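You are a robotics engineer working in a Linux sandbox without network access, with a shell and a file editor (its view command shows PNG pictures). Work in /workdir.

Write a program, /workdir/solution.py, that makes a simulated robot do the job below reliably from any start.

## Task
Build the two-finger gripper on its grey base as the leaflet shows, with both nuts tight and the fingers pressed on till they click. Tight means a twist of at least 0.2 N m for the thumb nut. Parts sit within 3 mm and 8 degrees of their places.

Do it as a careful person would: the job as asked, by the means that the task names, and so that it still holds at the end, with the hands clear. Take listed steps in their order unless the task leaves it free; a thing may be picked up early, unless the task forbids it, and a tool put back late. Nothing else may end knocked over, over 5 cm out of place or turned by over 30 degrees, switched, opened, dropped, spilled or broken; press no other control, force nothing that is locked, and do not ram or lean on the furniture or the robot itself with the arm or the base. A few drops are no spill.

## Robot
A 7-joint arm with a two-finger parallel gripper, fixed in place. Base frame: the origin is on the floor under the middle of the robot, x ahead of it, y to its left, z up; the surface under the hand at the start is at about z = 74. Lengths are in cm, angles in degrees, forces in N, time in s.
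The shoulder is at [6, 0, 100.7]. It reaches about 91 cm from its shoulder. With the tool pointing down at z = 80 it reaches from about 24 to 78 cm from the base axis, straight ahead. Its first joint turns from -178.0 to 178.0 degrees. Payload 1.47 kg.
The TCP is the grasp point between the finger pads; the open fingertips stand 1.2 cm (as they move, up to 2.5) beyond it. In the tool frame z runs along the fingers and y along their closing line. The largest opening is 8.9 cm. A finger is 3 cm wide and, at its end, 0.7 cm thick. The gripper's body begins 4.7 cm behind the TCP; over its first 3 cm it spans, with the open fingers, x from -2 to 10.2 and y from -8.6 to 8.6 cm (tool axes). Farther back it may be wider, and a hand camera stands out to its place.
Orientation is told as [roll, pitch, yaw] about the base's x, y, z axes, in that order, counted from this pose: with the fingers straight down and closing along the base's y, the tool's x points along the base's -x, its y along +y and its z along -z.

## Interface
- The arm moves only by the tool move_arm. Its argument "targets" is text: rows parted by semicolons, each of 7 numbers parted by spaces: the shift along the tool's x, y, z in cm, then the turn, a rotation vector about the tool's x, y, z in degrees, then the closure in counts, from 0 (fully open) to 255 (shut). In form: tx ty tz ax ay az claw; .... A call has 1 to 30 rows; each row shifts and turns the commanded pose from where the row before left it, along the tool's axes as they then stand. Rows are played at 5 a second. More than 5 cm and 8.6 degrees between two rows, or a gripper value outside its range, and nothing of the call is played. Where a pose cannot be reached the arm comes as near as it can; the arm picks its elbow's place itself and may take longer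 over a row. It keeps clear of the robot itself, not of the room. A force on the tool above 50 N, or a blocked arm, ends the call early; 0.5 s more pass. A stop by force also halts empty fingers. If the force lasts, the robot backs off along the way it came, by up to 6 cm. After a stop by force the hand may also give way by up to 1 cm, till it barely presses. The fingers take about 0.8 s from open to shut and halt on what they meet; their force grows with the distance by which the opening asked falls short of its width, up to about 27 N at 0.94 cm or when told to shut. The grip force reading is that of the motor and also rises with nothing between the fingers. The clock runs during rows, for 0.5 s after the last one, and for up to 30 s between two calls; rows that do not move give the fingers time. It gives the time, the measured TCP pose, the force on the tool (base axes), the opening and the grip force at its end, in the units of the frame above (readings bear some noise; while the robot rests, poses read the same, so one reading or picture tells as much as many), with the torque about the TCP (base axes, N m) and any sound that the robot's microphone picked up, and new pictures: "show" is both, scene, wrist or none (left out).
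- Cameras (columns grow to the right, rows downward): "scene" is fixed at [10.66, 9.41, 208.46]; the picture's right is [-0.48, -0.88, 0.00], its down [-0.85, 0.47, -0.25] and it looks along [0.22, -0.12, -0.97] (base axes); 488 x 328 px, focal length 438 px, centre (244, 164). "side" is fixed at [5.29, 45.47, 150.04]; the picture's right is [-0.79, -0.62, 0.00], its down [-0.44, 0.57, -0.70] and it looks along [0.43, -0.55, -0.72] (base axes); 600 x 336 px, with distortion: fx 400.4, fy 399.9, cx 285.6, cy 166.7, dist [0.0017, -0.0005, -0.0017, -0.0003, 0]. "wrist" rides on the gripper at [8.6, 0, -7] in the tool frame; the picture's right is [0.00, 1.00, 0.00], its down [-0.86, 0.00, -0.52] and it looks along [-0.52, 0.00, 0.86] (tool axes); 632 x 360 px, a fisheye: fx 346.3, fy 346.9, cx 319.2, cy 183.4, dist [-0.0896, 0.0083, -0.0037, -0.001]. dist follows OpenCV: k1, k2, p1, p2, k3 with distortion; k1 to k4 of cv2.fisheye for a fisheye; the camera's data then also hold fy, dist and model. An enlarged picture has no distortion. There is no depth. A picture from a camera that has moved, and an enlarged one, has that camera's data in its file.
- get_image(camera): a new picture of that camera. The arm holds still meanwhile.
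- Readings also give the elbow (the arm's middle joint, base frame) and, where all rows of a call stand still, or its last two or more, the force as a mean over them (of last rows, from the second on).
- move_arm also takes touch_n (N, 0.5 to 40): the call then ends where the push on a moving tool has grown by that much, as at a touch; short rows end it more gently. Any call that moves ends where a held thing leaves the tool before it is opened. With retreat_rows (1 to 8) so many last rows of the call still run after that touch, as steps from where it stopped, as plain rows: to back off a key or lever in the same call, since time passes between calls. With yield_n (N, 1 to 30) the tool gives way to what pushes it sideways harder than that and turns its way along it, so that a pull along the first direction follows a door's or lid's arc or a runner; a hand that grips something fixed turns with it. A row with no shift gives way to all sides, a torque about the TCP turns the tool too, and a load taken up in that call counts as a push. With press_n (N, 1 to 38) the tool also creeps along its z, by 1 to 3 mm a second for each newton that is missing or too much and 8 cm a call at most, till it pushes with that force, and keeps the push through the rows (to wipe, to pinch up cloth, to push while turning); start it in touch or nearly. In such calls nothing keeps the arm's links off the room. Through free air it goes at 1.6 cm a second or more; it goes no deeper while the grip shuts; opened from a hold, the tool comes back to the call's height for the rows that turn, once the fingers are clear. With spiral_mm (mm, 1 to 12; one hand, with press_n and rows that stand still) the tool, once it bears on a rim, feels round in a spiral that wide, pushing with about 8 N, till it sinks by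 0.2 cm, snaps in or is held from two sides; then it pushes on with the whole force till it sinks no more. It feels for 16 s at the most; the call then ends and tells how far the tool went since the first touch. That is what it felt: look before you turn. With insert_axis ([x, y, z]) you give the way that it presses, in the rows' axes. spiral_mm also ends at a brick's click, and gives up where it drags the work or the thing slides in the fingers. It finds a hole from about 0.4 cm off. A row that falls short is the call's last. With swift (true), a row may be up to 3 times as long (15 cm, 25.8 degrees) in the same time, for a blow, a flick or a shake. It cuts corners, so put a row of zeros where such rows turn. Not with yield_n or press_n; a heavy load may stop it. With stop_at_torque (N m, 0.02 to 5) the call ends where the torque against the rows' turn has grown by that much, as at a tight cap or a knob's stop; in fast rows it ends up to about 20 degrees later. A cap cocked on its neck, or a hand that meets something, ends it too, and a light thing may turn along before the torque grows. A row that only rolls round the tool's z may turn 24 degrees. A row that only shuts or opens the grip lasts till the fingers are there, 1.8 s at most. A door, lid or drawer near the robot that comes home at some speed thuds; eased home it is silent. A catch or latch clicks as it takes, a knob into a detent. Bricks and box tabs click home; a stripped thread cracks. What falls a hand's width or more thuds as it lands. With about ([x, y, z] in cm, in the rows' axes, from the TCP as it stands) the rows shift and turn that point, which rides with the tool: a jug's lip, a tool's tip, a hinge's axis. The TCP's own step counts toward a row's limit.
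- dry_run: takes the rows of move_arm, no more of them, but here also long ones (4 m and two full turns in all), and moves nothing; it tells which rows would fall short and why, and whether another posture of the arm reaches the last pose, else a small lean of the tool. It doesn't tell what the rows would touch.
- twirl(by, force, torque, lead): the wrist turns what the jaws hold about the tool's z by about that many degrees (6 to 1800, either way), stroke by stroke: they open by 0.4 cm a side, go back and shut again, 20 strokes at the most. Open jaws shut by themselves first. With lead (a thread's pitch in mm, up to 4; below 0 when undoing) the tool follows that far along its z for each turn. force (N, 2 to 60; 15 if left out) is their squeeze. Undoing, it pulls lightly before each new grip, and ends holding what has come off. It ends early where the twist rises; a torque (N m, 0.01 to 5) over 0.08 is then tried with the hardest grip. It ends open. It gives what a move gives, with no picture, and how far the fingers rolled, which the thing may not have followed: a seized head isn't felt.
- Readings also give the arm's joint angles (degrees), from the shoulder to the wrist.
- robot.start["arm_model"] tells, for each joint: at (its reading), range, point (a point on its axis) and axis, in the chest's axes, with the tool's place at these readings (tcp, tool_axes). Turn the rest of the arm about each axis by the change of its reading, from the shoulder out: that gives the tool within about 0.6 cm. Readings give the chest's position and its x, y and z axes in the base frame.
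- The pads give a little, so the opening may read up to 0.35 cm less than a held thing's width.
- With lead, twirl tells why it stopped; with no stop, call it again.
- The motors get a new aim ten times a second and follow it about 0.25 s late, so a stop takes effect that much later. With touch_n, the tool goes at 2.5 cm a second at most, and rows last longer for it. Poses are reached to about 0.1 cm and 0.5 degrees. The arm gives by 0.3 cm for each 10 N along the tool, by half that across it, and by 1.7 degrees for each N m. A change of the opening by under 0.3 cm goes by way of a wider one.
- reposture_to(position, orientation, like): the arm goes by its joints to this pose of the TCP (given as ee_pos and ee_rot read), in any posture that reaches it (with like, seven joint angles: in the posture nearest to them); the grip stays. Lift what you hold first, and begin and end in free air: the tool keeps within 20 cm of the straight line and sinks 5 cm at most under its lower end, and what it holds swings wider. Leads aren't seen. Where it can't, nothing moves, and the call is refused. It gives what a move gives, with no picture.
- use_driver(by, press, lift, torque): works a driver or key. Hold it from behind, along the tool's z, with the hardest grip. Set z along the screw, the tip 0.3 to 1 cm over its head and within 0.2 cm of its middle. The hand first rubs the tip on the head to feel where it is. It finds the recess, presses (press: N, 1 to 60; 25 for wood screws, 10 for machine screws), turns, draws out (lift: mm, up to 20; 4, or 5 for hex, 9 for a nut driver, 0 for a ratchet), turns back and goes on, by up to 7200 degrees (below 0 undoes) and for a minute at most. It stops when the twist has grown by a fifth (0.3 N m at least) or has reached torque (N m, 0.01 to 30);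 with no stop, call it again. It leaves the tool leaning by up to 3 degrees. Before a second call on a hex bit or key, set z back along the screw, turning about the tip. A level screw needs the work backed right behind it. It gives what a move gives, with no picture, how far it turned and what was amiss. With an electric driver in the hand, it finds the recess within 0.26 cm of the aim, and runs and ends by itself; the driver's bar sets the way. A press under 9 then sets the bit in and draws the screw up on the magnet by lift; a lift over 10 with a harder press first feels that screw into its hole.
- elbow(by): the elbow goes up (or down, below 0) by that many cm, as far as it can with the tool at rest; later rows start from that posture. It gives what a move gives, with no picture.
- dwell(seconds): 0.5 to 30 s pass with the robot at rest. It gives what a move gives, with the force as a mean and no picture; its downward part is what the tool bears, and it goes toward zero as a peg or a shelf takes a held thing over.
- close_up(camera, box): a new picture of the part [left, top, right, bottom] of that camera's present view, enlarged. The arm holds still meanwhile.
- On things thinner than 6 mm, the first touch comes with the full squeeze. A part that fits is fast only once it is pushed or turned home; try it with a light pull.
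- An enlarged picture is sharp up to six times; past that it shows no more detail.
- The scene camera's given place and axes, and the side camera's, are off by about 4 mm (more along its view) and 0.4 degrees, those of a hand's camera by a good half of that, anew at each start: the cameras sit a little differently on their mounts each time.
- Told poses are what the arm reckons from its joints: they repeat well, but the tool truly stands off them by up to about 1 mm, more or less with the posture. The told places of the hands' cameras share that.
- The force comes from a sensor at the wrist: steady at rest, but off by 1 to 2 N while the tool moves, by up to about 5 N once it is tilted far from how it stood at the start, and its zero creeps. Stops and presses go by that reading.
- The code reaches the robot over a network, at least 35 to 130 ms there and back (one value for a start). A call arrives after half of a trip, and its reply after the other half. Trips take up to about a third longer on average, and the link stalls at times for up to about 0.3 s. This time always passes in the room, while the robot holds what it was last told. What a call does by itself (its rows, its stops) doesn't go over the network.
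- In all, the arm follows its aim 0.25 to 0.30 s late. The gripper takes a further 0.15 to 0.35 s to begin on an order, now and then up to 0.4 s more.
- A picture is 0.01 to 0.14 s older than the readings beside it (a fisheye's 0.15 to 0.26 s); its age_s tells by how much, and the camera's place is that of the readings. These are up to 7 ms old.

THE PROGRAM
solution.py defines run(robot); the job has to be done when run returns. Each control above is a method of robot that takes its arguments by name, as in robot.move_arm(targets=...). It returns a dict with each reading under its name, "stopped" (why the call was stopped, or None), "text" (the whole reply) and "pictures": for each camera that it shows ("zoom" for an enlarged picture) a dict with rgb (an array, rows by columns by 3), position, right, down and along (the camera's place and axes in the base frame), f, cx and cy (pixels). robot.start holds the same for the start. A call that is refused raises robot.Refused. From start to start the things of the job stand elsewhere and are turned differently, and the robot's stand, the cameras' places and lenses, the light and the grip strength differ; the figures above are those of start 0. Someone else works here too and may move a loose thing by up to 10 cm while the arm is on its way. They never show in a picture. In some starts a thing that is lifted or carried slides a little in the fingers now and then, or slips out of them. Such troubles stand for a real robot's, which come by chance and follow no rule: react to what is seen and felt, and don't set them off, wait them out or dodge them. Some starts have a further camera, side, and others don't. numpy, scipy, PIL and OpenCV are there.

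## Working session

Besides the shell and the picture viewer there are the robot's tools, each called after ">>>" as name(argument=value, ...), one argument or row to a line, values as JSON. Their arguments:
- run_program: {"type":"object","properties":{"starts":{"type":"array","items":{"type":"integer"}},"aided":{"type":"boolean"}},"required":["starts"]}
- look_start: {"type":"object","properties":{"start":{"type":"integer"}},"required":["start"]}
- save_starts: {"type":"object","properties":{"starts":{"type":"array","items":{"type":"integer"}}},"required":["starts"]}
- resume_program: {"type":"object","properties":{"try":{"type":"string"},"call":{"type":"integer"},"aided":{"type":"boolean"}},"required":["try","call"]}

Start 0 reads:
t: 0.0
ee_pos: [35.97, -29.15, 109.99]
ee_rot: [0.0, 0.0, 0.1]
wrist_force: [0.0, 0.0, 0.0]
ft_torque: [0.0, 0.0, 0.0]
width: 8.89
grip_force: 0.0
joint angles: [-32.1, -11.6, -10.6, 107.2, -2.1, 84.2, 137.7]
elbow: [4.8, -0.39, 130.4]
chest position: [0.01, -0.02, 100.72]
chest axes: [[1.0, 0.0004, 0.0], [-0.0004, 1.0, 0.0], [0.0, 0.0, 1.0]]
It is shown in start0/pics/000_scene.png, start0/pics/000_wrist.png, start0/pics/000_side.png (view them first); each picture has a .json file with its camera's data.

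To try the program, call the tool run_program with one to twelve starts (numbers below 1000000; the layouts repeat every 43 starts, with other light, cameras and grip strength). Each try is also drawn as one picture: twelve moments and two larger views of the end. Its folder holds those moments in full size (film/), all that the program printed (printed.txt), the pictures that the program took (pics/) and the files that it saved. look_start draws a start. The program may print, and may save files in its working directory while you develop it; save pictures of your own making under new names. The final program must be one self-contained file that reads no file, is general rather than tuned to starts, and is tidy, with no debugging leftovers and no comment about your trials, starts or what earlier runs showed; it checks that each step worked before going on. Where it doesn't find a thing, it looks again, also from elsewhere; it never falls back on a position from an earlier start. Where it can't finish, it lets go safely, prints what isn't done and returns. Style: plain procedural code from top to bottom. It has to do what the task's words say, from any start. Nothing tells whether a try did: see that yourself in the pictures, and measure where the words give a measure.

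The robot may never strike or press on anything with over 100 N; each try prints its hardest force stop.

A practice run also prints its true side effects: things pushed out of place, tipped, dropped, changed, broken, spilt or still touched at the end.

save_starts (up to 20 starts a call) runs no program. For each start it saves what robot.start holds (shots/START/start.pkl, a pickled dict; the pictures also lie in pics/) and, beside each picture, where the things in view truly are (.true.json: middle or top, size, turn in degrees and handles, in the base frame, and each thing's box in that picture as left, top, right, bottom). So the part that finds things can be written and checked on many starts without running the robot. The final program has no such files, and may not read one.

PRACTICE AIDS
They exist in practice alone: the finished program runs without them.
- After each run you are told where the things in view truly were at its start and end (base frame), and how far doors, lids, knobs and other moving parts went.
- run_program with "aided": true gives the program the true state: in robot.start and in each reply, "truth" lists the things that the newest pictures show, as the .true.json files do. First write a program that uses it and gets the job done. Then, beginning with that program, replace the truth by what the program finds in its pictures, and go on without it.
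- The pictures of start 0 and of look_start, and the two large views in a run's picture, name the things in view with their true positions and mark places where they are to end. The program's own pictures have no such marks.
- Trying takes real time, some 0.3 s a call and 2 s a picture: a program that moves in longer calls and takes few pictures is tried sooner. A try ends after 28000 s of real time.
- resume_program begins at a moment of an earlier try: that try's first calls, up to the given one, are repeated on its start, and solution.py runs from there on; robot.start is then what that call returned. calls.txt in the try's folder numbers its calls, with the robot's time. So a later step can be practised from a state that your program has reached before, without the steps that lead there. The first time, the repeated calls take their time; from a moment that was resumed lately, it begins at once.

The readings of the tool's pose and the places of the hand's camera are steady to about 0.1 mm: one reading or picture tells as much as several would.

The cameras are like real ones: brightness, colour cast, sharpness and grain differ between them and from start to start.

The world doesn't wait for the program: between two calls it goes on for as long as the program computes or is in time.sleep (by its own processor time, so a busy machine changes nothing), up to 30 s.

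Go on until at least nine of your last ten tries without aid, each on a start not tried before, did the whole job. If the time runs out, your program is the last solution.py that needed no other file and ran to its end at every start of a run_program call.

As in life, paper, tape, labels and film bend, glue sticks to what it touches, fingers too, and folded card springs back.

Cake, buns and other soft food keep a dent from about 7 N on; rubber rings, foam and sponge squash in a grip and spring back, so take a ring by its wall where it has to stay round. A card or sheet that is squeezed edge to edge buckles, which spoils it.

```bash
cd /workdir; ls -laR . | head -50; cat start0/pics/*.json; nproc; free -g; python3 -V
```

```text
.:
total 16
drwxr-xr-x  4 agent agent 4096 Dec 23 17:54 .
drwxr-xr-x 22 root  root  4096 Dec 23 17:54 ..
drwxr-xr-x  2 agent agent 4096 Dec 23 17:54 pics
drwxr-xr-x  3 agent agent 4096 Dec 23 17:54 start0

./pics:
total 8
drwxr-xr-x 2 agent agent 4096 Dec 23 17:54 .
drwxr-xr-x 4 agent agent 4096 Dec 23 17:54 ..

./start0:
total 12
drwxr-xr-x 3 agent agent 4096 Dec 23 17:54 .
drwxr-xr-x 4 agent agent 4096 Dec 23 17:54 ..
drwxr-xr-x 2 agent agent 4096 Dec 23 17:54 pics

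./start0/pics:
total 900
drwxr-xr-x 2 agent agent   4096 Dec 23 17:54 .
drwxr-xr-x 3 agent agent   4096 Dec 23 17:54 ..
-rw-r--r-- 1 agent agent    196 Jan  1  1970 000_scene.json
-rw-r--r-- 1 agent agent 243976 Jan  1  1970 000_scene.png
-rw-r--r-- 1 agent agent    276 Jan  1  1970 000_side.json
-rw-r--r-- 1 agent agent 283128 Jan  1  1970 000_side.png
-rw-r--r-- 1 agent agent    273 Jan  1  1970 000_wrist.json
-rw-r--r-- 1 agent agent 365465 Jan  1  1970 000_wrist.png
{"position": [10.66, 9.41, 208.46], "right": [-0.4811, -0.8767, 0.0], "down": [-0.8481, 0.4655, -0.2532], "along": [0.2219, -0.1218, -0.9674], "f": 438.4, "cx": 244.0, "cy": 164.0, "age_s": 0.096}{"position": [5.29, 45.47, 150.04], "right": [-0.7883, -0.6154, 0.0], "down": [-0.4414, 0.5654, -0.6968], "along": [0.4288, -0.5492, -0.7173], "f": 400.4, "cx": 285.6, "cy": 166.7, "fy": 399.9, "dist": [0.0017, -0.0005, -0.0017, -0.0003, 0], "model": "radial", "age_s": 0.089}{"position": [27.41, -29.21, 116.95], "right": [0.0011, 1.0, -0.0011], "down": [0.8564, -0.0004, 0.5163], "along": [0.5163, -0.0015, -0.8564], "f": 346.3, "cx": 319.2, "cy": 183.4, "fy": 346.9, "dist": [-0.0896, 0.0083, -0.0037, -0.001], "model": "fisheye", "age_s": 0.217}2
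               total        used        free      shared  buff/cache   available
Mem:               3           0           3           0           0           3
Swap:              0           0           0
Python 3.13.15
```

View /workdir/start0/pics/000_scene.png

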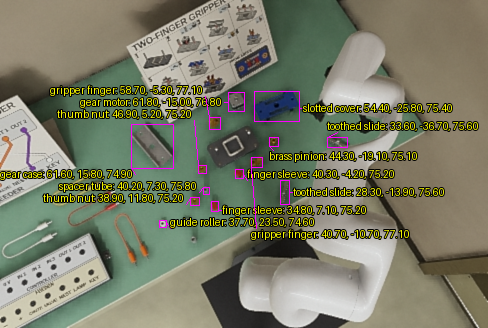

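View /workdir/start0/pics/000_wrist.png

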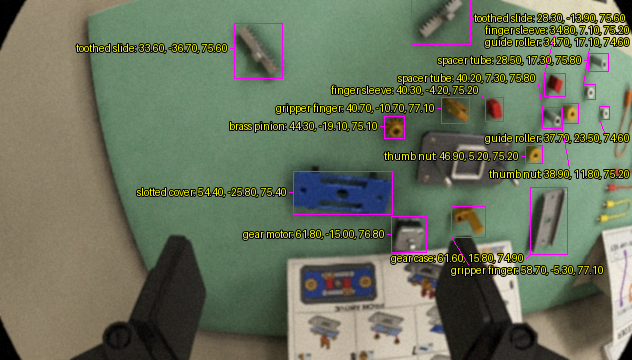

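View /workdir/start0/pics/000_side.png

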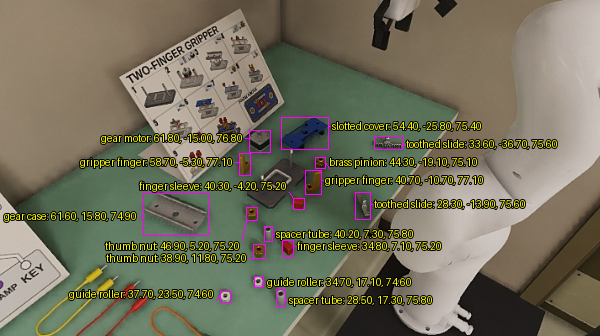

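>>> save_starts(
  starts=[0,1,2,3,4,5,6,7,8,9,10,11,12,13,14,15,16,17,18,19],
)

```text
shots/0: start.pkl, pics/000_scene.true.json, pics/000_wrist.true.json, pics/000_side.true.json
shots/1: start.pkl, pics/000_scene.true.json, pics/000_wrist.true.json, pics/000_side.true.json
shots/2: start.pkl, pics/000_scene.true.json, pics/000_wrist.true.json, pics/000_side.true.json
shots/3: start.pkl, pics/000_scene.true.json, pics/000_wrist.true.json, pics/000_side.true.json
shots/4: start.pkl, pics/000_scene.true.json, pics/000_wrist.true.json, pics/000_side.true.json
shots/5: start.pkl, pics/000_scene.true.json, pics/000_wrist.true.json, pics/000_side.true.json
shots/6: start.pkl, pics/000_scene.true.json, pics/000_wrist.true.json, pics/000_side.true.json
shots/7: start.pkl, pics/000_scene.true.json, pics/000_wrist.true.json, pics/000_side.true.json
shots/8: start.pkl, pics/000_scene.true.json, pics/000_wrist.true.json, pics/000_side.true.json
shots/9: start.pkl, pics/000_scene.true.json, pics/000_wrist.true.json, pics/000_side.true.json
shots/10: start.pkl, pics/000_scene.true.json, pics/000_wrist.true.json, pics/000_side.true.json
shots/11: start.pkl, pics/000_scene.true.json, pics/000_wrist.true.json, pics/000_side.true.json
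shots/12: start.pkl, pics/000_scene.true.json, pics/000_wrist.true.json, pics/000_side.true.json
shots/13: start.pkl, pics/000_scene.true.json, pics/000_wrist.true.json, pics/000_side.true.json
shots/14: start.pkl, pics/000_scene.true.json, pics/000_wrist.true.json, pics/000_side.true.json
shots/15: start.pkl, pics/000_scene.true.json, pics/000_wrist.true.json, pics/000_side.true.json
shots/16: start.pkl, pics/000_scene.true.json, pics/000_wrist.true.json, pics/000_side.true.json
shots/17: start.pkl, pics/000_scene.true.json, pics/000_wrist.true.json, pics/000_side.true.json
shots/18: start.pkl, pics/000_scene.true.json, pics/000_wrist.true.json, pics/000_side.true.json
shots/19: start.pkl, pics/000_scene.true.json, pics/000_wrist.true.json, pics/000_side.true.json
```

```bash
cd /workdir; cat > solution.py <<'E'
import numpy as np, cv2
def run(robot):
    print({k:v for k,v in robot.start.items() if k!='pictures'})
    def sv(r,n):
        cv2.imwrite(n+'.png', r['pictures']['zoom']['rgb'][...,::-1])
        print({k:v for k,v in r['pictures']['zoom'].items() if k!='rgb'}, r['pictures']['zoom']['rgb'].shape)
    sv(robot.close_up(camera='side',box=[110,0,300,190]),'a')
    sv(robot.close_up(camera='side',box=[120,40,220,140]),'b')
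    sv(robot.close_up(camera='side',box=[190,10,290,110]),'c')
    sv(robot.close_up(camera='scene',box=[120,0,280,120]),'d')
    r=robot.close_up(camera='side',box=[230,100,340,220])
    sv(r,'e')
    print({k:v for k,v in r.items() if k!='pictures'})
E
```

```text
(no output)
```

>>> run_program(
  starts=[0],
  aided=true,
)

```text
start 0: the program ran to its end; ended at 1 s after 5 calls; force stops 0; side effects: none; picture: runs/002_start0/film.png
truly, at the start (base frame, cm): gear motor middle [61.8, -15.0, 76.8], turned -93.0 degrees; gear case middle [61.6, 15.8, 74.9], turned 13.0 degrees; brass pinion middle [44.3, -19.1, 75.1], turned -131.0 degrees; slotted cover middle [54.4, -25.8, 75.4], turned -96.0 degrees; spacer tube middle [28.5, 17.3, 75.8], turned 135.0 degrees; guide roller middle [37.7, 23.5, 74.6], turned 5.0 degrees; toothed slide middle [33.6, -36.7, 75.6], turned -146.0 degrees; finger sleeve middle [40.3, -4.2, 75.2], turned -68.0 degrees; spacer tube middle [40.2, 7.3, 75.8], turned -48.0 degrees; guide roller middle [34.7, 17.1, 74.6], turned 66.0 degrees; toothed slide middle [28.3, -13.9, 75.6], turned -42.0 degrees; finger sleeve middle [34.8, 7.1, 75.2], turned -102.0 degrees; thumb nut middle [46.9, 5.2, 75.2], turned 7.0 degrees; gripper finger middle [40.7, -10.7, 77.1], turned -28.0 degrees; thumb nut middle [38.9, 11.8, 75.2], turned -31.0 degrees; gripper finger middle [58.7, -5.3, 77.1], turned -157.0 degrees
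truly, at the end (base frame, cm): gear motor middle [61.8, -15.0, 76.8], turned -93.0 degrees; gear case middle [61.6, 15.8, 74.9], turned 13.0 degrees; brass pinion middle [44.3, -19.1, 75.1], turned -131.0 degrees; slotted cover middle [54.4, -25.8, 75.4], turned -96.0 degrees; spacer tube middle [28.5, 17.3, 75.8], turned 135.0 degrees; guide roller middle [37.7, 23.5, 74.6], turned 5.0 degrees; toothed slide middle [33.6, -36.7, 75.6], turned -146.0 degrees; finger sleeve middle [40.3, -4.2, 75.2], turned -68.0 degrees; spacer tube middle [40.2, 7.3, 75.8], turned -48.0 degrees; guide roller middle [34.7, 17.1, 74.6], turned 66.0 degrees; toothed slide middle [28.3, -13.9, 75.6], turned -42.0 degrees; finger sleeve middle [34.8, 7.1, 75.2], turned -102.0 degrees; thumb nut middle [46.9, 5.2, 75.2], turned 7.0 degrees; gripper finger middle [40.7, -10.7, 77.1], turned -28.0 degrees; thumb nut middle [38.9, 11.8, 75.2], turned -31.0 degrees; gripper finger middle [58.7, -5.3, 77.1], turned -157.0 degrees
.47, 150.04]), 'right': array([-0.7883, -0.6154,  0.    ]), 'down': array([-0.4414,  0.5654, -0.6968]), 'along': array([ 0.4288, -0.5492, -0.7173]), 'f': 1106.6, 'cx': 301.5, 'cy': 184.2, 'age_s': 0.089} (332, 600, 3)
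{'stopped': None, 'text': '2.76 times; it has an f, cx and cy of its own', '2.76 times; it has an f, cx and cy of its own': '', 'truth': [{'name': 'gear motor', 'centre': [61.8, -15.0, 76.8], 'size': [4.2, 4.2, 5.5], 'yaw': -93.0, 'tilt': 0, 'foot_top_z': [74.0, 79.5]}, {'name': 'gear case', 'centre': [61.6, 15.8, 74.9], 'size': [14.0, 5.7, 1.8], 'yaw': 13.0, 'tilt': 0, 'foot_top_z': [74.0, 75.8]}, {'name': 'brass pinion', 'centre': [44.3, -19.1, 75.1], 'size': [2.8, 2.8, 2.3], 'yaw': -131.0, 'tilt': 0, 'foot_top_z': [74.0, 76.3]}, {'name': 'slotted cover', 'centre': [54.4, -25.8, 75.4], 'size': [14.0, 5.7, 0.4], 'yaw': -96.0, 'tilt': 0, 'foot_top_z': [75.2, 75.6]}, {'name': 'spacer tube', 'centre': [28.5, 17.3, 75.8], 'size': [1.6, 1.6, 3.7], 'yaw': 135.0, 'tilt': 0, 'foot_top_z': [74.0, 77.7]}, {'name': 'guide roller', 'centre': [37.7, 23.5, 74.6], 'size': [1.8, 1.8, 1.2], 'yaw': 5.0, 'tilt': 0, 'foot_top_z': [74.0, 75.2]}, {'name': 'toothed slide', 'centre': [33.6, -36.7, 75.6], 'size': [7.4, 1.4, 3.2], 'yaw': -146.0, 'tilt': 0, 'foot_top_z': [74.0, 77.2]}, {'name': 'finger sleeve', 'centre': [40.3, -4.2, 75.2], 'size': [1.5, 2.3, 2.4], 'yaw': -68.0, 'tilt': 0, 'foot_top_z': [74.0, 76.4]}, {'name': 'spacer tube', 'centre': [40.2, 7.3, 75.8], 'size': [1.6, 1.6, 3.7], 'yaw': -48.0, 'tilt': 0, 'foot_top_z': [74.0, 77.7]}, {'name': 'guide roller', 'centre': [34.7, 17.1, 74.6], 'size': [1.8, 1.8, 1.2], 'yaw': 66.0, 'tilt': 0, 'foot_top_z': [74.0, 75.2]}, {'name': 'toothed slide', 'centre': [28.3, -13.9, 75.6], 'size': [7.4, 1.4, 3.2], 'yaw': -42.0, 'tilt': 0, 'foot_top_z': [74.0, 77.2]}, {'name': 'finger sleeve', 'centre': [34.8, 7.1, 75.2], 'size': [1.5, 2.3, 2.4], 'yaw': -102.0, 'tilt': 0, 'foot_top_z': [74.0, 76.4]}, {'name': 'thumb nut', 'centre': [46.9, 5.2, 75.2], 'size':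 [2.6, 2.6, 2.4], 'yaw': 7.0, 'tilt': 0, 'foot_top_z': [74.0, 76.4]}, {'name': 'gripper finger', 'centre': [40.7, -10.7, 77.1], 'size': [1.9, 3.5, 6.2], 'yaw': -28.0, 'tilt': 0, 'foot_top_z': [74.0, 80.2]}, {'name': 'thumb nut', 'centre': [38.9, 11.8, 75.2], 'size': [2.6, 2.6, 2.4], 'yaw': -31.0, 'tilt': 0, 'foot_top_z': [74.0, 76.4]}, {'name': 'gripper finger', 'centre': [58.7, -5.3, 77.1], 'size': [1.9, 3.5, 6.2], 'yaw': -157.0, 'tilt': 0, 'foot_top_z': [74.0, 80.2]}]}
```

```bash
cd /workdir; ls -R runs/002_start0; cat runs/002_start0/printed.txt | cut -c1-3000; cat runs/002_start0/calls.txt; cat shots/0/pics/000_scene.true.json | head -c 1500
```

```text
runs/002_start0:
a.png
b.png
c.png
calls.txt
d.png
e.png
film
film.png
pics
printed.txt
solution.py

runs/002_start0/film:
00_0s.png
01_0s.png
02_0s.png
03_0s.png
04_0s.png
05_0s.png
06_1s.png
07_1s.png
08_1s.png
09_1s.png
10_1s.png
11_1s.png

runs/002_start0/pics:
000_scene.json
000_scene.png
000_side.json
000_side.png
000_wrist.json
000_wrist.png
001_zoom.json
001_zoom.png
002_zoom.json
002_zoom.png
003_zoom.json
003_zoom.png
004_zoom.json
004_zoom.png
005_zoom.json
005_zoom.png
{'stopped': None, 'text': 't: 0.0\nee_pos: [35.97, -29.15, 109.99]\nee_rot: [0.0, 0.0, 0.1]\nwrist_force: [0.0, 0.0, 0.0]\nft_torque: [0.0, 0.0, 0.0]\nwidth: 8.89\ngrip_force: 0.0\njoint angles: [-32.1, -11.6, -10.6, 107.2, -2.1, 84.2, 137.7]\nelbow: [4.8, -0.39, 130.4]\nchest position: [0.01, -0.02, 100.72]\nchest axes: [[1.0, 0.0004, 0.0], [-0.0004, 1.0, 0.0], [0.0, 0.0, 1.0]]', 't': 0.0, 'ee_pos': [35.97, -29.15, 109.99], 'ee_rot': [0.0, 0.0, 0.1], 'wrist_force': [0.0, 0.0, 0.0], 'ft_torque': [0.0, 0.0, 0.0], 'width': 8.89, 'grip_force': 0.0, 'joint angles': [-32.1, -11.6, -10.6, 107.2, -2.1, 84.2, 137.7], 'elbow': [4.8, -0.39, 130.4],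 'chest position': [0.01, -0.02, 100.72], 'chest axes': [[1.0, 0.0004, 0.0], [-0.0004, 1.0, 0.0], [0.0, 0.0, 1.0]], 'truth': [{'name': 'gear motor', 'centre': [61.8, -15.0, 76.8], 'size': [4.2, 4.2, 5.5], 'yaw': -93.0, 'tilt': 0, 'foot_top_z': [74.0, 79.5]}, {'name': 'gear case', 'centre': [61.6, 15.8, 74.9], 'size': [14.0, 5.7, 1.8], 'yaw': 13.0, 'tilt': 0, 'foot_top_z': [74.0, 75.8]}, {'name': 'brass pinion', 'centre': [44.3, -19.1, 75.1], 'size': [2.8, 2.8, 2.3], 'yaw': -131.0, 'tilt': 0, 'foot_top_z': [74.0, 76.3]}, {'name': 'slotted cover', 'centre': [54.4, -25.8, 75.4], 'size': [14.0, 5.7, 0.4], 'yaw': -96.0, 'tilt': 0, 'foot_top_z': [75.2, 75.6]}, {'name': 'spacer tube', 'centre': [28.5, 17.3, 75.8], 'size': [1.6, 1.6, 3.7], 'yaw': 135.0, 'tilt': 0, 'foot_top_z': [74.0, 77.7]}, {'name': 'guide roller', 'centre': [37.7, 23.5, 74.6], 'size': [1.8, 1.8, 1.2], 'yaw': 5.0, 'tilt': 0, 'foot_top_z': [74.0, 75.2]}, {'name': 'toothed slide', 'centre': [33.6, -36.7, 75.6], 'size': [7.4, 1.4, 3.2], 'yaw': -146.0, 'tilt': 0, 'foot_top_z': [74.0, 77.2]}, {'name': 'finger sleeve', 'centre': [40.3, -4.2, 75.2], 'size': [1.5, 2.3, 2.4], 'yaw': -68.0, 'tilt': 0, 'foot_top_z': [74.0, 76.4]}, {'name': 'spacer tube', 'centre': [40.2, 7.3, 75.8], 'size': [1.6, 1.6, 3.7], 'yaw': -48.0, 'tilt': 0, 'foot_top_z': [74.0, 77.7]}, {'name': 'guide roller', 'centre': [34.7, 17.1, 74.6], 'size': [1.8, 1.8, 1.2], 'yaw': 66.0, 'tilt': 0, 'foot_top_z': [74.0, 75.2]}, {'name': 'toothed slide', 'centre': [28.3, -13.9, 75.6], 'size': [7.4, 1.4, 3.2], 'yaw': -42.0, 'tilt': 0, 'foot_top_z': [74.0, 77.2]}, {'name': 'finger sleeve', 'centre': [34.8, 7.1, 75.2], 'size': [1.5, 2.3, 2.4], 'yaw': -102.0, 'tilt': 0, 'foot_top_z': [74.0, 76.4]}, {'name': 'thumb nut', 'centre': [46.9, 5.2, 75.2], 'size': [2.6,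 2.6, 2.4], 'yaw': 7.0, 'tilt': 0, 'foot_top_z': [74.0, 76.4]}, {'name': 'gripper finger', 'centre': [40.7, -10.7, 77.1], 'size': [1.9, 3.5, 6.2], 'yaw': -28.0, 'tilt': 0, 'foot_top_z': [74.0, 80.2]}, {'name': 'thumb nut', 'centre': [38.9, 11.8, 75.2], 'size': [2.6, 2.6, 2.4], 'yaw': -31.0, 'tilt': 0, 'foot_top_z': [74.0, 76.4]}, {'name': 'gripper finger', 'centre': [58.7, -5.3, 77.1], 'size': [1.9, 3.5, 6.2], 'yaw': -157.0, 'tilt': 0, 'foot_top_z': [74.0, 80.2]}], 'arm_model': {'at': [-32.12, -11.63, -10.62, 107.24, -2.11, 84.22, 137.66], 'range':
{'position': array([  5.29,  45.47, 150.04]), 'right': array([-0.7883, -0.6154,  0.    ]), 'down': array([-0.4414,  0.5654, -0.6968]), 'along': array([ 0.4288, -0.5492, -0.7173]), 'f': 699.8, 'cx': 440.7, 'cy': 290.9, 'age_s': 0.102} (332, 600, 3)
{'position': array([  5.29,  45.47, 150.04]), 'right': array([-0.7883, -0.6154,  0.    ]), 'down': array([-0.4414,  0.5654, -0.6968]), 'along': array([ 0.4288, -0.5492, -0.7173]), 'f': 1329.7, 'cx': 683.4, 'cy': 420.2, 'age_s': 0.085} (332, 600, 3)
{'position': array([  5.29,  45.47, 150.04]), 'right': array([-0.7883, -0.6154,  0.    ]), 'down': array([-0.4414,  0.5654, -0.6968]), 'along': array([ 0.4288, -0.5492, -0.7173]), 'f': 1330.9, 'cx': 451.2, 'cy': 520.3, 'age_s': 0.099} (332, 600, 3)
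{'position': array([ 10.66,   9.41, 208.46]), 'right': array([-0.4811, -0.8767,  0.    ]), 'down': array([-0.8481,  0.4655, -0.2532]), 'along': array([ 0.2219, -0.1218, -0.9674]), 'f': 1198.2, 'cx': 364.3, 'cy': 448.3, 'age_s': 0.09} (328, 488, 3)
{'position': array([  5.29,  45.47, 150.04]), 'right': array([-0.7883, -0.6154,  0.    ]), 'down': array([-0.4414,  0.5654, -0.6968]), 'along': array([ 0.4288, -0.5492, -0.7173]), 'f': 1106.6, 'cx': 301.5, 'cy': 184.2, 'age_s': 0.089} (332, 600, 3)
{'stopped': None, 'text': '2.76 times; it has an f, cx and cy of its own', '2.76 times; it has an f, cx and cy of its own': '', 'truth': [{'name': 'gear motor', 'centre': [61.8, -15.0, 76.8], 'size': [4.2, 4.2, 5.5], 'yaw': -93.0, 'tilt': 0, 'foot_top_z': [74.0, 79.5]}, {'name': 'gear case', 'centre': [61.6, 15.8, 74.9], 'size': [14.0, 5.7, 1.8], 'yaw': 13.0, 'tilt': 0, 'foot_top_z': [74.0, 75.8]}, {'name': 'brass pinion', 'centre': [44.3, -19.1, 75.1], 'size': [2.8, 2.8, 2.3], 'yaw': -131.0, 'tilt': 0, 'foot_top_z': [74.0, 76.3]}, {'name': 'slotted cover', 'centre': [54.4, -25.8, 75.4], 'size': [14.0, 5.7, 0.4], 'yaw': -96.0, 'tilt': 0, 'foot_top_z': [75.2, 75.6]}, {'name': 'spacer tube', 'centre': [28.5, 17.3, 75.8], 'size': [1.6, 1.6, 3.7], 'yaw': 135.0, 'tilt': 0, 'foot_top_z': [74.0, 77.7]}, {'name': 'guide roller', 'centre': [37.7, 23.5, 74.6], 'size': [1.8, 1.8, 1.2], 'yaw': 5.0, 'tilt': 0, 'foot_top_z': [74.0, 75.2]}, {'name': 'toothed slide', 'centre': [33.6, -36.7, 75.6], 'size': [7.4, 1.4, 3.2], 'yaw': -146.0, 'tilt': 0, 'foot_top_z': [74.0, 77.2]}, {'name': 'finger sleeve', 'centre': [40.3, -4.2, 75.2], 'size': [1.5, 2.3, 2.4], 'yaw': -68.0, 'tilt': 0, 'foot_top_z': [74.0, 76.4]}, {'name': 'spacer tube', 'centre': [40.2, 7.3, 75.8], 'size': [1.6, 1.6, 3.7], 'yaw': -48.0,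 'tilt': 0, 'foot_top_z': [74.0, 77.7]}, {'name': 'guide roller', 'centre': [34.7, 17.1, 74.6], 'size': [1.8, 1.8, 1.2], 'yaw': 66.0, 'tilt': 0, 'foot_top_z': [74.0, 75.2]}, {'name': 'toothed slide', 'centre': [28.3, -13.9, 75.6], 'size': [7.4, 1.4, 3.2], 'yaw': -42.0, 'tilt': 0, 'foot_top_z': [74.0, 77.2]}, {'name': 'finger sleeve', 'centre': [34.8, 7.1, 75.2], 'size': [1.5, 2.3, 2.4], 'yaw': -102.0, 'tilt': 0, 'foot_top_z': [74.0, 76.4]}, {'name': 'thumb nut', 'centre': [46.9, 5.2, 75.2], 'size': [2.6, 2.6, 2.4], 'yaw': 7.0, 'tilt': 0, 'foot_top_z': [74.0, 76.4]}, {'name': 'gripper finger', 'centre': [40.7, -10.7, 77.1], 'size': [1.9, 3.5, 6.2], 'yaw': -28.0, 'tilt': 0, 'foot_top_z': [74.0, 80.2]}, {'name': 'thumb nut', 'centre': [38.9, 11.8, 75.2], 'size': [2.6, 2.6, 2.4], 'yaw': -31.0, 'tilt': 0, 'foot_top_z': [74.0, 76.4]}, {'name': 'gripper finger', 'centre': [58.7, -5.3, 77.1], 'size': [1.9, 3.5, 6.2], 'yaw': -157.0, 'tilt': 0, 'foot_top_z': [74.0, 80.2]}]}
1 0.1 s close_up
2 0.2 s close_up
3 0.4 s close_up
4 0.6 s close_up
5 0.7 s close_up
{"time_s": 0.0, "things": [{"name": "gear motor", "centre": [61.8, -15.0, 76.8], "size": [4.2, 4.2, 5.5], "yaw": -93.0, "tilt": 0, "foot_top_z": [74.0, 79.5], "box": [228, 92, 244, 111]}, {"name": "gear case", "centre": [61.6, 15.8, 74.9], "size": [14.0, 5.7, 1.8], "yaw": 13.0, "tilt": 0, "foot_top_z": [74.0, 75.8], "box": [131, 124, 173, 168]}, {"name": "brass pinion", "centre": [44.3, -19.1, 75.1], "size": [2.8, 2.8, 2.3], "yaw": -131.0, "tilt": 0, "foot_top_z": [74.0, 76.3], "box": [269, 137, 278, 146]}, {"name": "slotted cover", "centre": [54.4, -25.8, 75.4], "size": [14.0, 5.7, 0.4], "yaw": -96.0, "tilt": 0, "foot_top_z": [75.2, 75.6], "box": [254, 91, 299, 121]}, {"name": "spacer tube", "centre": [28.5, 17.3, 75.8], "size":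 [1.6, 1.6, 3.7], "yaw": 135.0, "tilt": 0, "foot_top_z": [74.0, 77.7]}, {"name": "guide roller", "centre": [37.7, 23.5, 74.6], "size": [1.8, 1.8, 1.2], "yaw": 5.0, "tilt": 0, "foot_top_z": [74.0, 75.2], "box": [159, 220, 166, 227]}, {"name": "toothed slide", "centre": [33.6, -36.7, 75.6], "size": [7.4, 1.4, 3.2], "yaw": -146.0, "tilt": 0, "foot_top_z": [74.0, 77.2], "box": [327, 137, 347, 147]}, {"name": "finger sleeve", "centre": [40.3, -4.2, 75.2], "size": [1.5, 2.3, 2.4], "yaw": -68.0, "tilt": 0, "foot_top_z": [74.0, 76.4], "box": [235, 169, 243, 178]}, {"name": "spacer tube", "centre": [40.2, 7.3, 75.8], "size": [1.6, 1.6, 3.7], "yaw": -48.0, "tilt": 0, "foot_top_z": [74.0, 77.7], "box": [203, 187, 209, 194]}, {"name": "guide roller", "centre": [3
```

View /workdir/runs/002_start0/film.png

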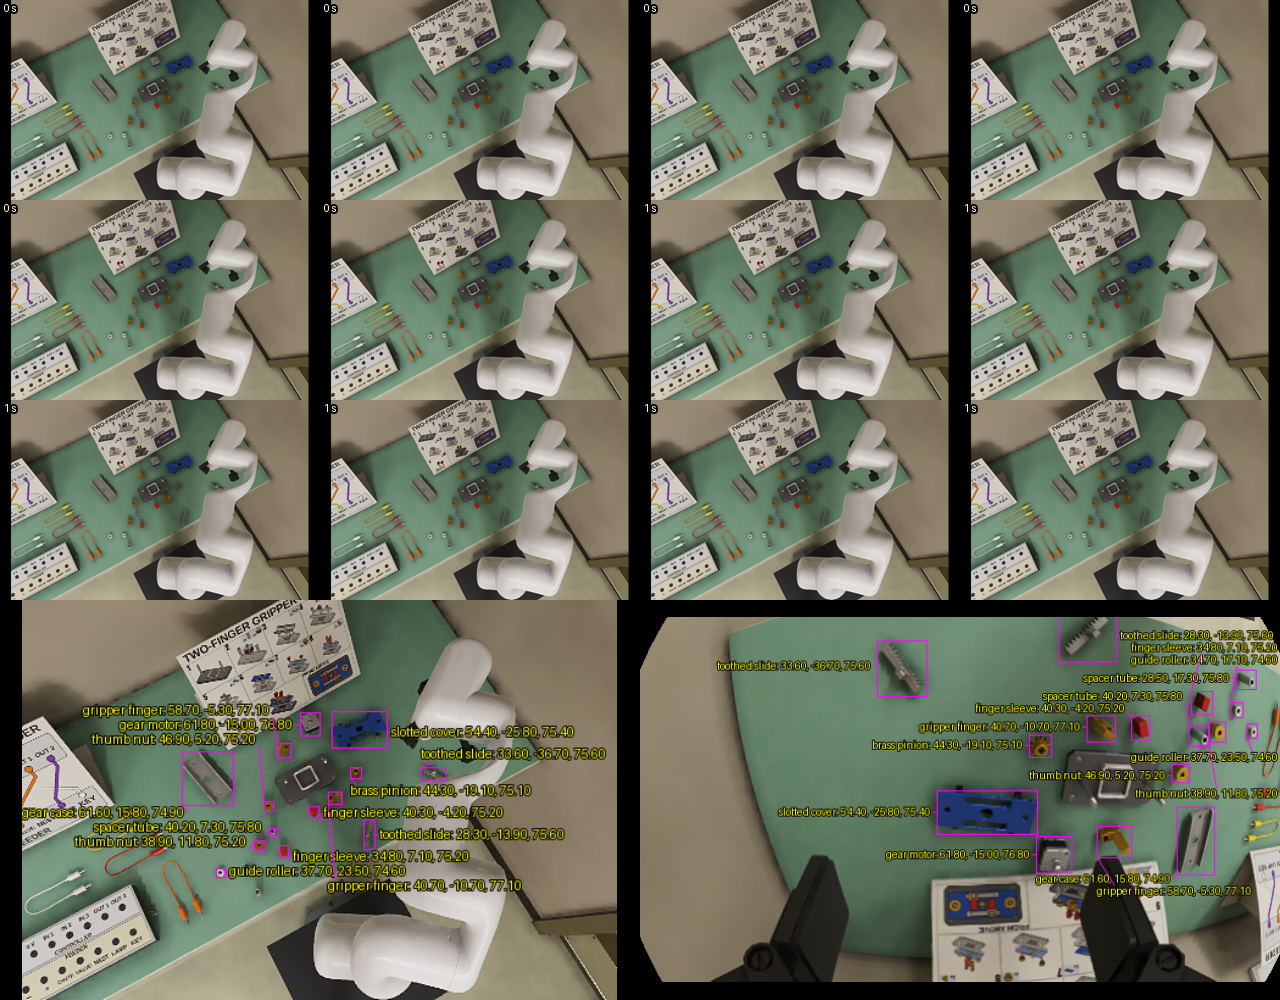

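View /workdir/runs/002_start0/a.png

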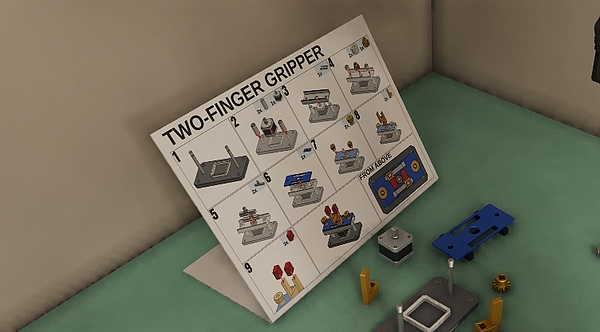

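```bash
cd /workdir; python3 -c "
import pickle,numpy as np,cv2,json
ims=[]
for s in range(20):
    d=pickle.load(open(f'shots/{s}/start.pkl','rb'))
    print(s,d['ee_pos'],d['ee_rot'],d['width'],d['joint angles'],d['chest position'],d['chest axes'][0],list(d['pictures']))
    for k,p in d['pictures'].items():
        if s<4: print('   ',k,p['rgb'].shape,{a:b for a,b in p.items() if a!='rgb'})
    ims.append(cv2.resize(d['pictures']['scene']['rgb'][...,::-1],(400,270)))
print(d['arm_model'])
cv2.imwrite('pics/m.png',np.vstack([np.hstack(ims[i*4:i*4+4]) for i in range(5)]))
"; pip list 2>/dev/null; which gcc g++ cc
```

```text
0 [35.97, -29.15, 109.99] [0.0, 0.0, 0.1] 8.89 [-32.1, -11.6, -10.6, 107.2, -2.1, 84.2, 137.7] [0.01, -0.02, 100.72] [1.0, 0.0004, 0.0] ['scene', 'wrist', 'side']
    scene (328, 488, 3) {'position': array([ 10.66,   9.41, 208.46]), 'right': array([-0.4811, -0.8767,  0.    ]), 'down': array([-0.8481,  0.4655, -0.2532]), 'along': array([ 0.2219, -0.1218, -0.9674]), 'f': 438.4, 'cx': 244.0, 'cy': 164.0, 'age_s': 0.096}
    wrist (360, 632, 3) {'position': array([ 27.41, -29.21, 116.95]), 'right': array([ 0.0011,  1.    , -0.0011]), 'down': array([ 8.564e-01, -4.000e-04,  5.163e-01]), 'along': array([ 0.5163, -0.0015, -0.8564]), 'f': 346.3, 'cx': 319.2, 'cy': 183.4, 'fy': 346.9, 'dist': array([-0.0896,  0.0083, -0.0037, -0.001 ]), 'model': 'fisheye', 'age_s': 0.217}
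    side (336, 600, 3) {'position': array([  5.29,  45.47, 150.04]), 'right': array([-0.7883, -0.6154,  0.    ]), 'down': array([-0.4414,  0.5654, -0.6968]), 'along': array([ 0.4288, -0.5492, -0.7173]), 'f': 400.4, 'cx': 285.6, 'cy': 166.7, 'fy': 399.9, 'dist': array([ 0.0017, -0.0005, -0.0017, -0.0003,  0.    ]), 'model': 'radial', 'age_s': 0.089}
1 [26.58, 32.7, 110.61] [0.0, 0.0, 0.0] 8.88 [57.0, -17.4, 0.7, 111.8, 0.2, 85.5, -122.4] [-0.01, -0.01, 100.71] [1.0, 0.0, 0.0] ['scene', 'wrist', 'side']
    scene (328, 488, 3) {'position': array([ 33.85,   9.4 , 175.24]), 'right': array([ 0.6547, -0.7559,  0.    ]), 'down': array([-0.7329, -0.6348, -0.2448]), 'along': array([ 0.185 ,  0.1603, -0.9696]), 'f': 427.7, 'cx': 244.0, 'cy': 164.0, 'age_s': 0.023}
    wrist (360, 632, 3) {'position': array([ 17.93,  32.67, 117.55]), 'right': array([9.e-04, 1.e+00, 2.e-04]), 'down': array([ 0.8556, -0.0009,  0.5177]), 'along': array([ 5.177e-01, -3.000e-04, -8.556e-01]), 'f': 346.3, 'cx': 319.2, 'cy': 183.4, 'fy': 346.9, 'dist': array([-0.0896,  0.0083, -0.0037, -0.001 ]), 'model': 'fisheye', 'age_s': 0.199}
    side (336, 600, 3) {'position': array([ 21.09,  84.12, 149.38]), 'right': array([-0.9368, -0.3498,  0.    ]), 'down': array([-0.2637,  0.7062, -0.657 ]), 'along': array([ 0.2298, -0.6155, -0.7539]), 'f': 425.8, 'cx': 285.6, 'cy': 166.7, 'fy': 425.3, 'dist': array([ 0.0017, -0.0005, -0.0017, -0.0003,  0.    ]), 'model': 'radial', 'age_s': 0.05}
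2 [5.43, 46.0, 110.19] [0.0, 0.0, 0.0] 8.88 [88.7, -3.3, 2.0, 98.5, 0.1, 84.7, -89.3] [-0.01, -0.0, 100.7] [1.0, 0.0, 0.0] ['scene', 'wrist', 'side']
    scene (328, 488, 3) {'position': array([ 56.08,   2.16, 179.95]), 'right': array([0.9126, 0.4089, 0.    ]), 'down': array([ 0.3771, -0.8418, -0.3862]), 'along': array([-0.1579,  0.3524, -0.9224]), 'f': 365.0, 'cx': 244.0, 'cy': 164.0, 'age_s': 0.035}
    wrist (360, 632, 3) {'position': array([ -3.22,  46.05, 117.12]), 'right': array([-3.e-04,  1.e+00, -6.e-04]), 'down': array([8.554e-01, 6.000e-04, 5.180e-01]), 'along': array([ 5.180e-01, -3.000e-04, -8.554e-01]), 'f': 346.3, 'cx': 319.2, 'cy': 183.4, 'fy': 346.9, 'dist': array([-0.0896,  0.0083, -0.0037, -0.001 ]), 'model': 'fisheye', 'age_s': 0.208}
    side (336, 600, 3) {'position': array([-19.99,  65.04, 156.94]), 'right': array([-0.318 , -0.9481,  0.    ]), 'down': array([-0.7213,  0.2419, -0.6491]), 'along': array([ 0.6154, -0.2064, -0.7607]), 'f': 381.9, 'cx': 285.6, 'cy': 166.7, 'fy': 381.4, 'dist': array([ 0.0017, -0.0005, -0.0017, -0.0003,  0.    ]), 'model': 'radial', 'age_s': 0.033}
3 [18.65, -32.92, 103.09] [0.0, -0.1, 0.1] 8.88 [-67.9, -24.6, -1.0, 130.2, -0.3, 74.4, 111.3] [0.0, 0.0, 100.68] [1.0, 0.0004, 0.0] ['scene', 'wrist', 'side']
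    scene (328, 488, 3) {'position': array([  9.91, -17.43, 178.52]), 'right': array([ 0.2009, -0.9796,  0.    ]), 'down': array([-0.8989, -0.1844, -0.3974]), 'along': array([ 0.3893,  0.0799, -0.9176]), 'f': 450.6, 'cx': 244.0, 'cy': 164.0, 'age_s': 0.059}
    wrist (360, 632, 3) {'position': array([ 10.17, -32.91, 110.05]), 'right': array([-7.e-04,  1.e+00,  9.e-04]), 'down': array([8.553e-01, 2.000e-04, 5.183e-01]), 'along': array([ 0.5183,  0.0011, -0.8553]), 'f': 346.3, 'cx': 319.2, 'cy': 183.4, 'fy': 346.9, 'dist': array([-0.0896,  0.0083, -0.0037, -0.001 ]), 'model': 'fisheye', 'age_s': 0.185}
    side (336, 600, 3) {'position': array([ 10.28,  48.58, 152.99]), 'right': array([-0.9013, -0.4332,  0.    ]), 'down': array([-0.3192,  0.6642, -0.676 ]), 'along': array([ 0.2928, -0.6093, -0.7369]), 'f': 367.4, 'cx': 285.6, 'cy': 166.7, 'fy': 367.0, 'dist': array([ 0.0017, -0.0005, -0.0017, -0.0003,  0.    ]), 'model': 'radial', 'age_s': 0.065}
4 [34.77, 31.49, 111.87] [0.0, 0.0, 0.0] 8.88 [45.6, -9.3, 1.8, 102.0, 0.3, 87.2, -132.7] [-0.01, 0.0, 100.72] [1.0, 0.0, 0.0] ['scene', 'wrist', 'side']
5 [25.18, 33.54, 111.11] [0.0, 0.0, 0.1] 8.88 [59.7, -17.2, 0.4, 110.8, 0.1, 86.4, -119.9] [-0.01, -0.01, 100.72] [1.0, 0.0, 0.0] ['scene', 'wrist', 'side']
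6 [27.72, 37.17, 102.3] [0.0, 0.0, 0.0] 8.87 [59.0, -9.1, 0.7, 117.6, 0.1, 71.6, -120.3] [-0.0, 0.01, 100.69] [1.0, 0.0, 0.0] ['scene', 'wrist', 'side']
7 [38.88, 25.1, 108.78] [0.0, 0.0, 0.0] 8.88 [40.8, -12.5, -3.0, 110.4, -0.7, 82.2, -142.0] [-0.03, -0.0, 100.7] [1.0, 0.0, 0.0] ['scene', 'wrist', 'side']
8 [41.8, -2.32, 109.21] [0.0, 0.0, 0.0] 8.88 [-84.3, -49.4, 49.8, 116.0, 36.0, 99.0, 139.8] [0.01, 0.01, 100.7] [1.0, 0.0, 0.0] ['scene', 'wrist', 'side']
9 [40.45, 29.34, 109.4] [0.0, 0.0, 0.0] 8.88 [40.4, -4.9, 0.1, 101.5, 0.0, 83.4, -139.5] [0.01, 0.0, 100.7] [1.0, 0.0, 0.0] ['scene', 'wrist', 'side']
10 [37.83, 10.16, 108.39] [0.1, 0.0, 0.0] 8.88 [68.4, -37.1, -35.5, 123.1, -20.5, 88.5, -140.7] [-0.02, -0.03, 100.69] [1.0, 0.0, 0.0] ['scene', 'wrist', 'side']
11 [14.29, 36.16, 110.0] [-0.1, 0.0, 0.0] 8.87 [75.6, -20.3, 1.2, 115.4, 0.4, 85.0, -103.3] [-0.0, 0.0, 100.69] [1.0, 0.0, 0.0] ['scene', 'wrist', 'side']
12 [41.71, 20.02, 106.31] [0.0, 0.0, 0.0] 8.87 [65.1, -16.1, -31.0, 115.2, -8.4, 78.9, -143.2] [-0.0, -0.01, 100.7] [1.0, 0.0, 0.0] ['scene', 'wrist', 'side']
13 [21.03, 43.97, 107.35] [0.0, 0.0, 0.0] 8.87 [70.1, -2.8, 1.0, 102.6, 0.0, 80.2, -108.9] [-0.03, -0.0, 100.7] [1.0, 0.0, 0.0] ['scene', 'wrist', 'side']
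14 [23.1, 42.26, 107.43] [0.2, -0.1, -0.2] 8.88 [67.4, -4.7, 0.5, 104.6, 0.0, 79.9, -111.9] [-0.0, 0.0, 100.7] [1.0, 0.0, 0.0] ['scene', 'wrist', 'side']
15 [26.31, 40.25, 108.54] [0.0, 0.1, -0.1] 8.88 [61.4, -5.3, 1.6, 103.4, 0.2, 82.0, -116.8] [0.01, 0.0, 100.71] [1.0, 0.0, 0.0] ['scene', 'wrist', 'side']
16 [22.92, 41.73, 112.03] [0.1, 0.0, 0.0] 8.89 [66.6, -4.6, 1.3, 96.9, 0.1, 87.6, -112.2] [0.02, 0.01, 100.7] [1.0, 0.0, 0.0] ['scene', 'wrist', 'side']
17 [7.81, 49.03, 106.18] [0.0, 0.0, 0.0] 8.88 [87.1, 2.2, 0.8, 98.8, -0.1, 79.0, -92.1] [-0.01, -0.0, 100.69] [1.0, 0.0, 0.0] ['scene', 'wrist', 'side']
18 [39.18, 0.63, 109.61] [0.0, 0.0, 0.0] 8.88 [81.9, -55.2, -45.6, 118.8, -37.1, 103.2, -138.1] [0.0, 0.01, 100.7] [1.0, 0.0, 0.0] ['scene', 'wrist', 'side']
19 [17.28, 36.45, 111.16] [-0.1, 0.0, 0.1] 8.89 [73.5, -18.0, -0.5, 111.5, -0.2, 86.6, -107.1] [-0.01, -0.01, 100.69] [1.0, 0.0, 0.0] ['scene', 'wrist', 'side']
{'at': [73.47, -18.0, -0.51, 111.47, -0.19, 86.6, -107.06], 'range': [[-175.0, 175.0], [-116.0, 118.0], [-175.0, 175.0], [-3.0, 181.0], [-175.0, 175.0], [-95.0, 178.0], [-175.0, 175.0]], 'point': [[6.0, 0.0, 0.0], [6.0, 0.0, 0.0], [3.42, -8.68, 27.87], [4.89, -3.91, 29.49], [15.05, 29.23, 35.15], [15.05, 29.23, 35.15], [17.27, 36.48, 25.44]], 'axis': [[0.0, 0.0, 1.0], [-0.9587, 0.2846, 0.0], [-0.0879, -0.2963, 0.9511], [-0.9562, 0.2927, 0.0027], [0.292, 0.9545, -0.0605], [-0.9563, 0.2925, -0.0005], [0.0002, -0.0013, -1.0]], 'slides': [False, False, False, False, False, False, False], 'tcp': [17.27, 36.46, 10.46], 'tool_axes': [[-1.0, -0.001, -0.0002], [-0.001, 1.0, -0.0013], [0.0002, -0.0013, -1.0]]}which: no gcc in (/usr/local/sbin:/usr/local/bin:/usr/sbin:/usr/bin:/sbin:/bin)
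which: no g++ in (/usr/local/sbin:/usr/local/bin:/usr/sbin:/usr/bin:/sbin:/bin)
which: no cc in (/usr/local/sbin:/usr/local/bin:/usr/sbin:/usr/bin:/sbin:/bin)
```

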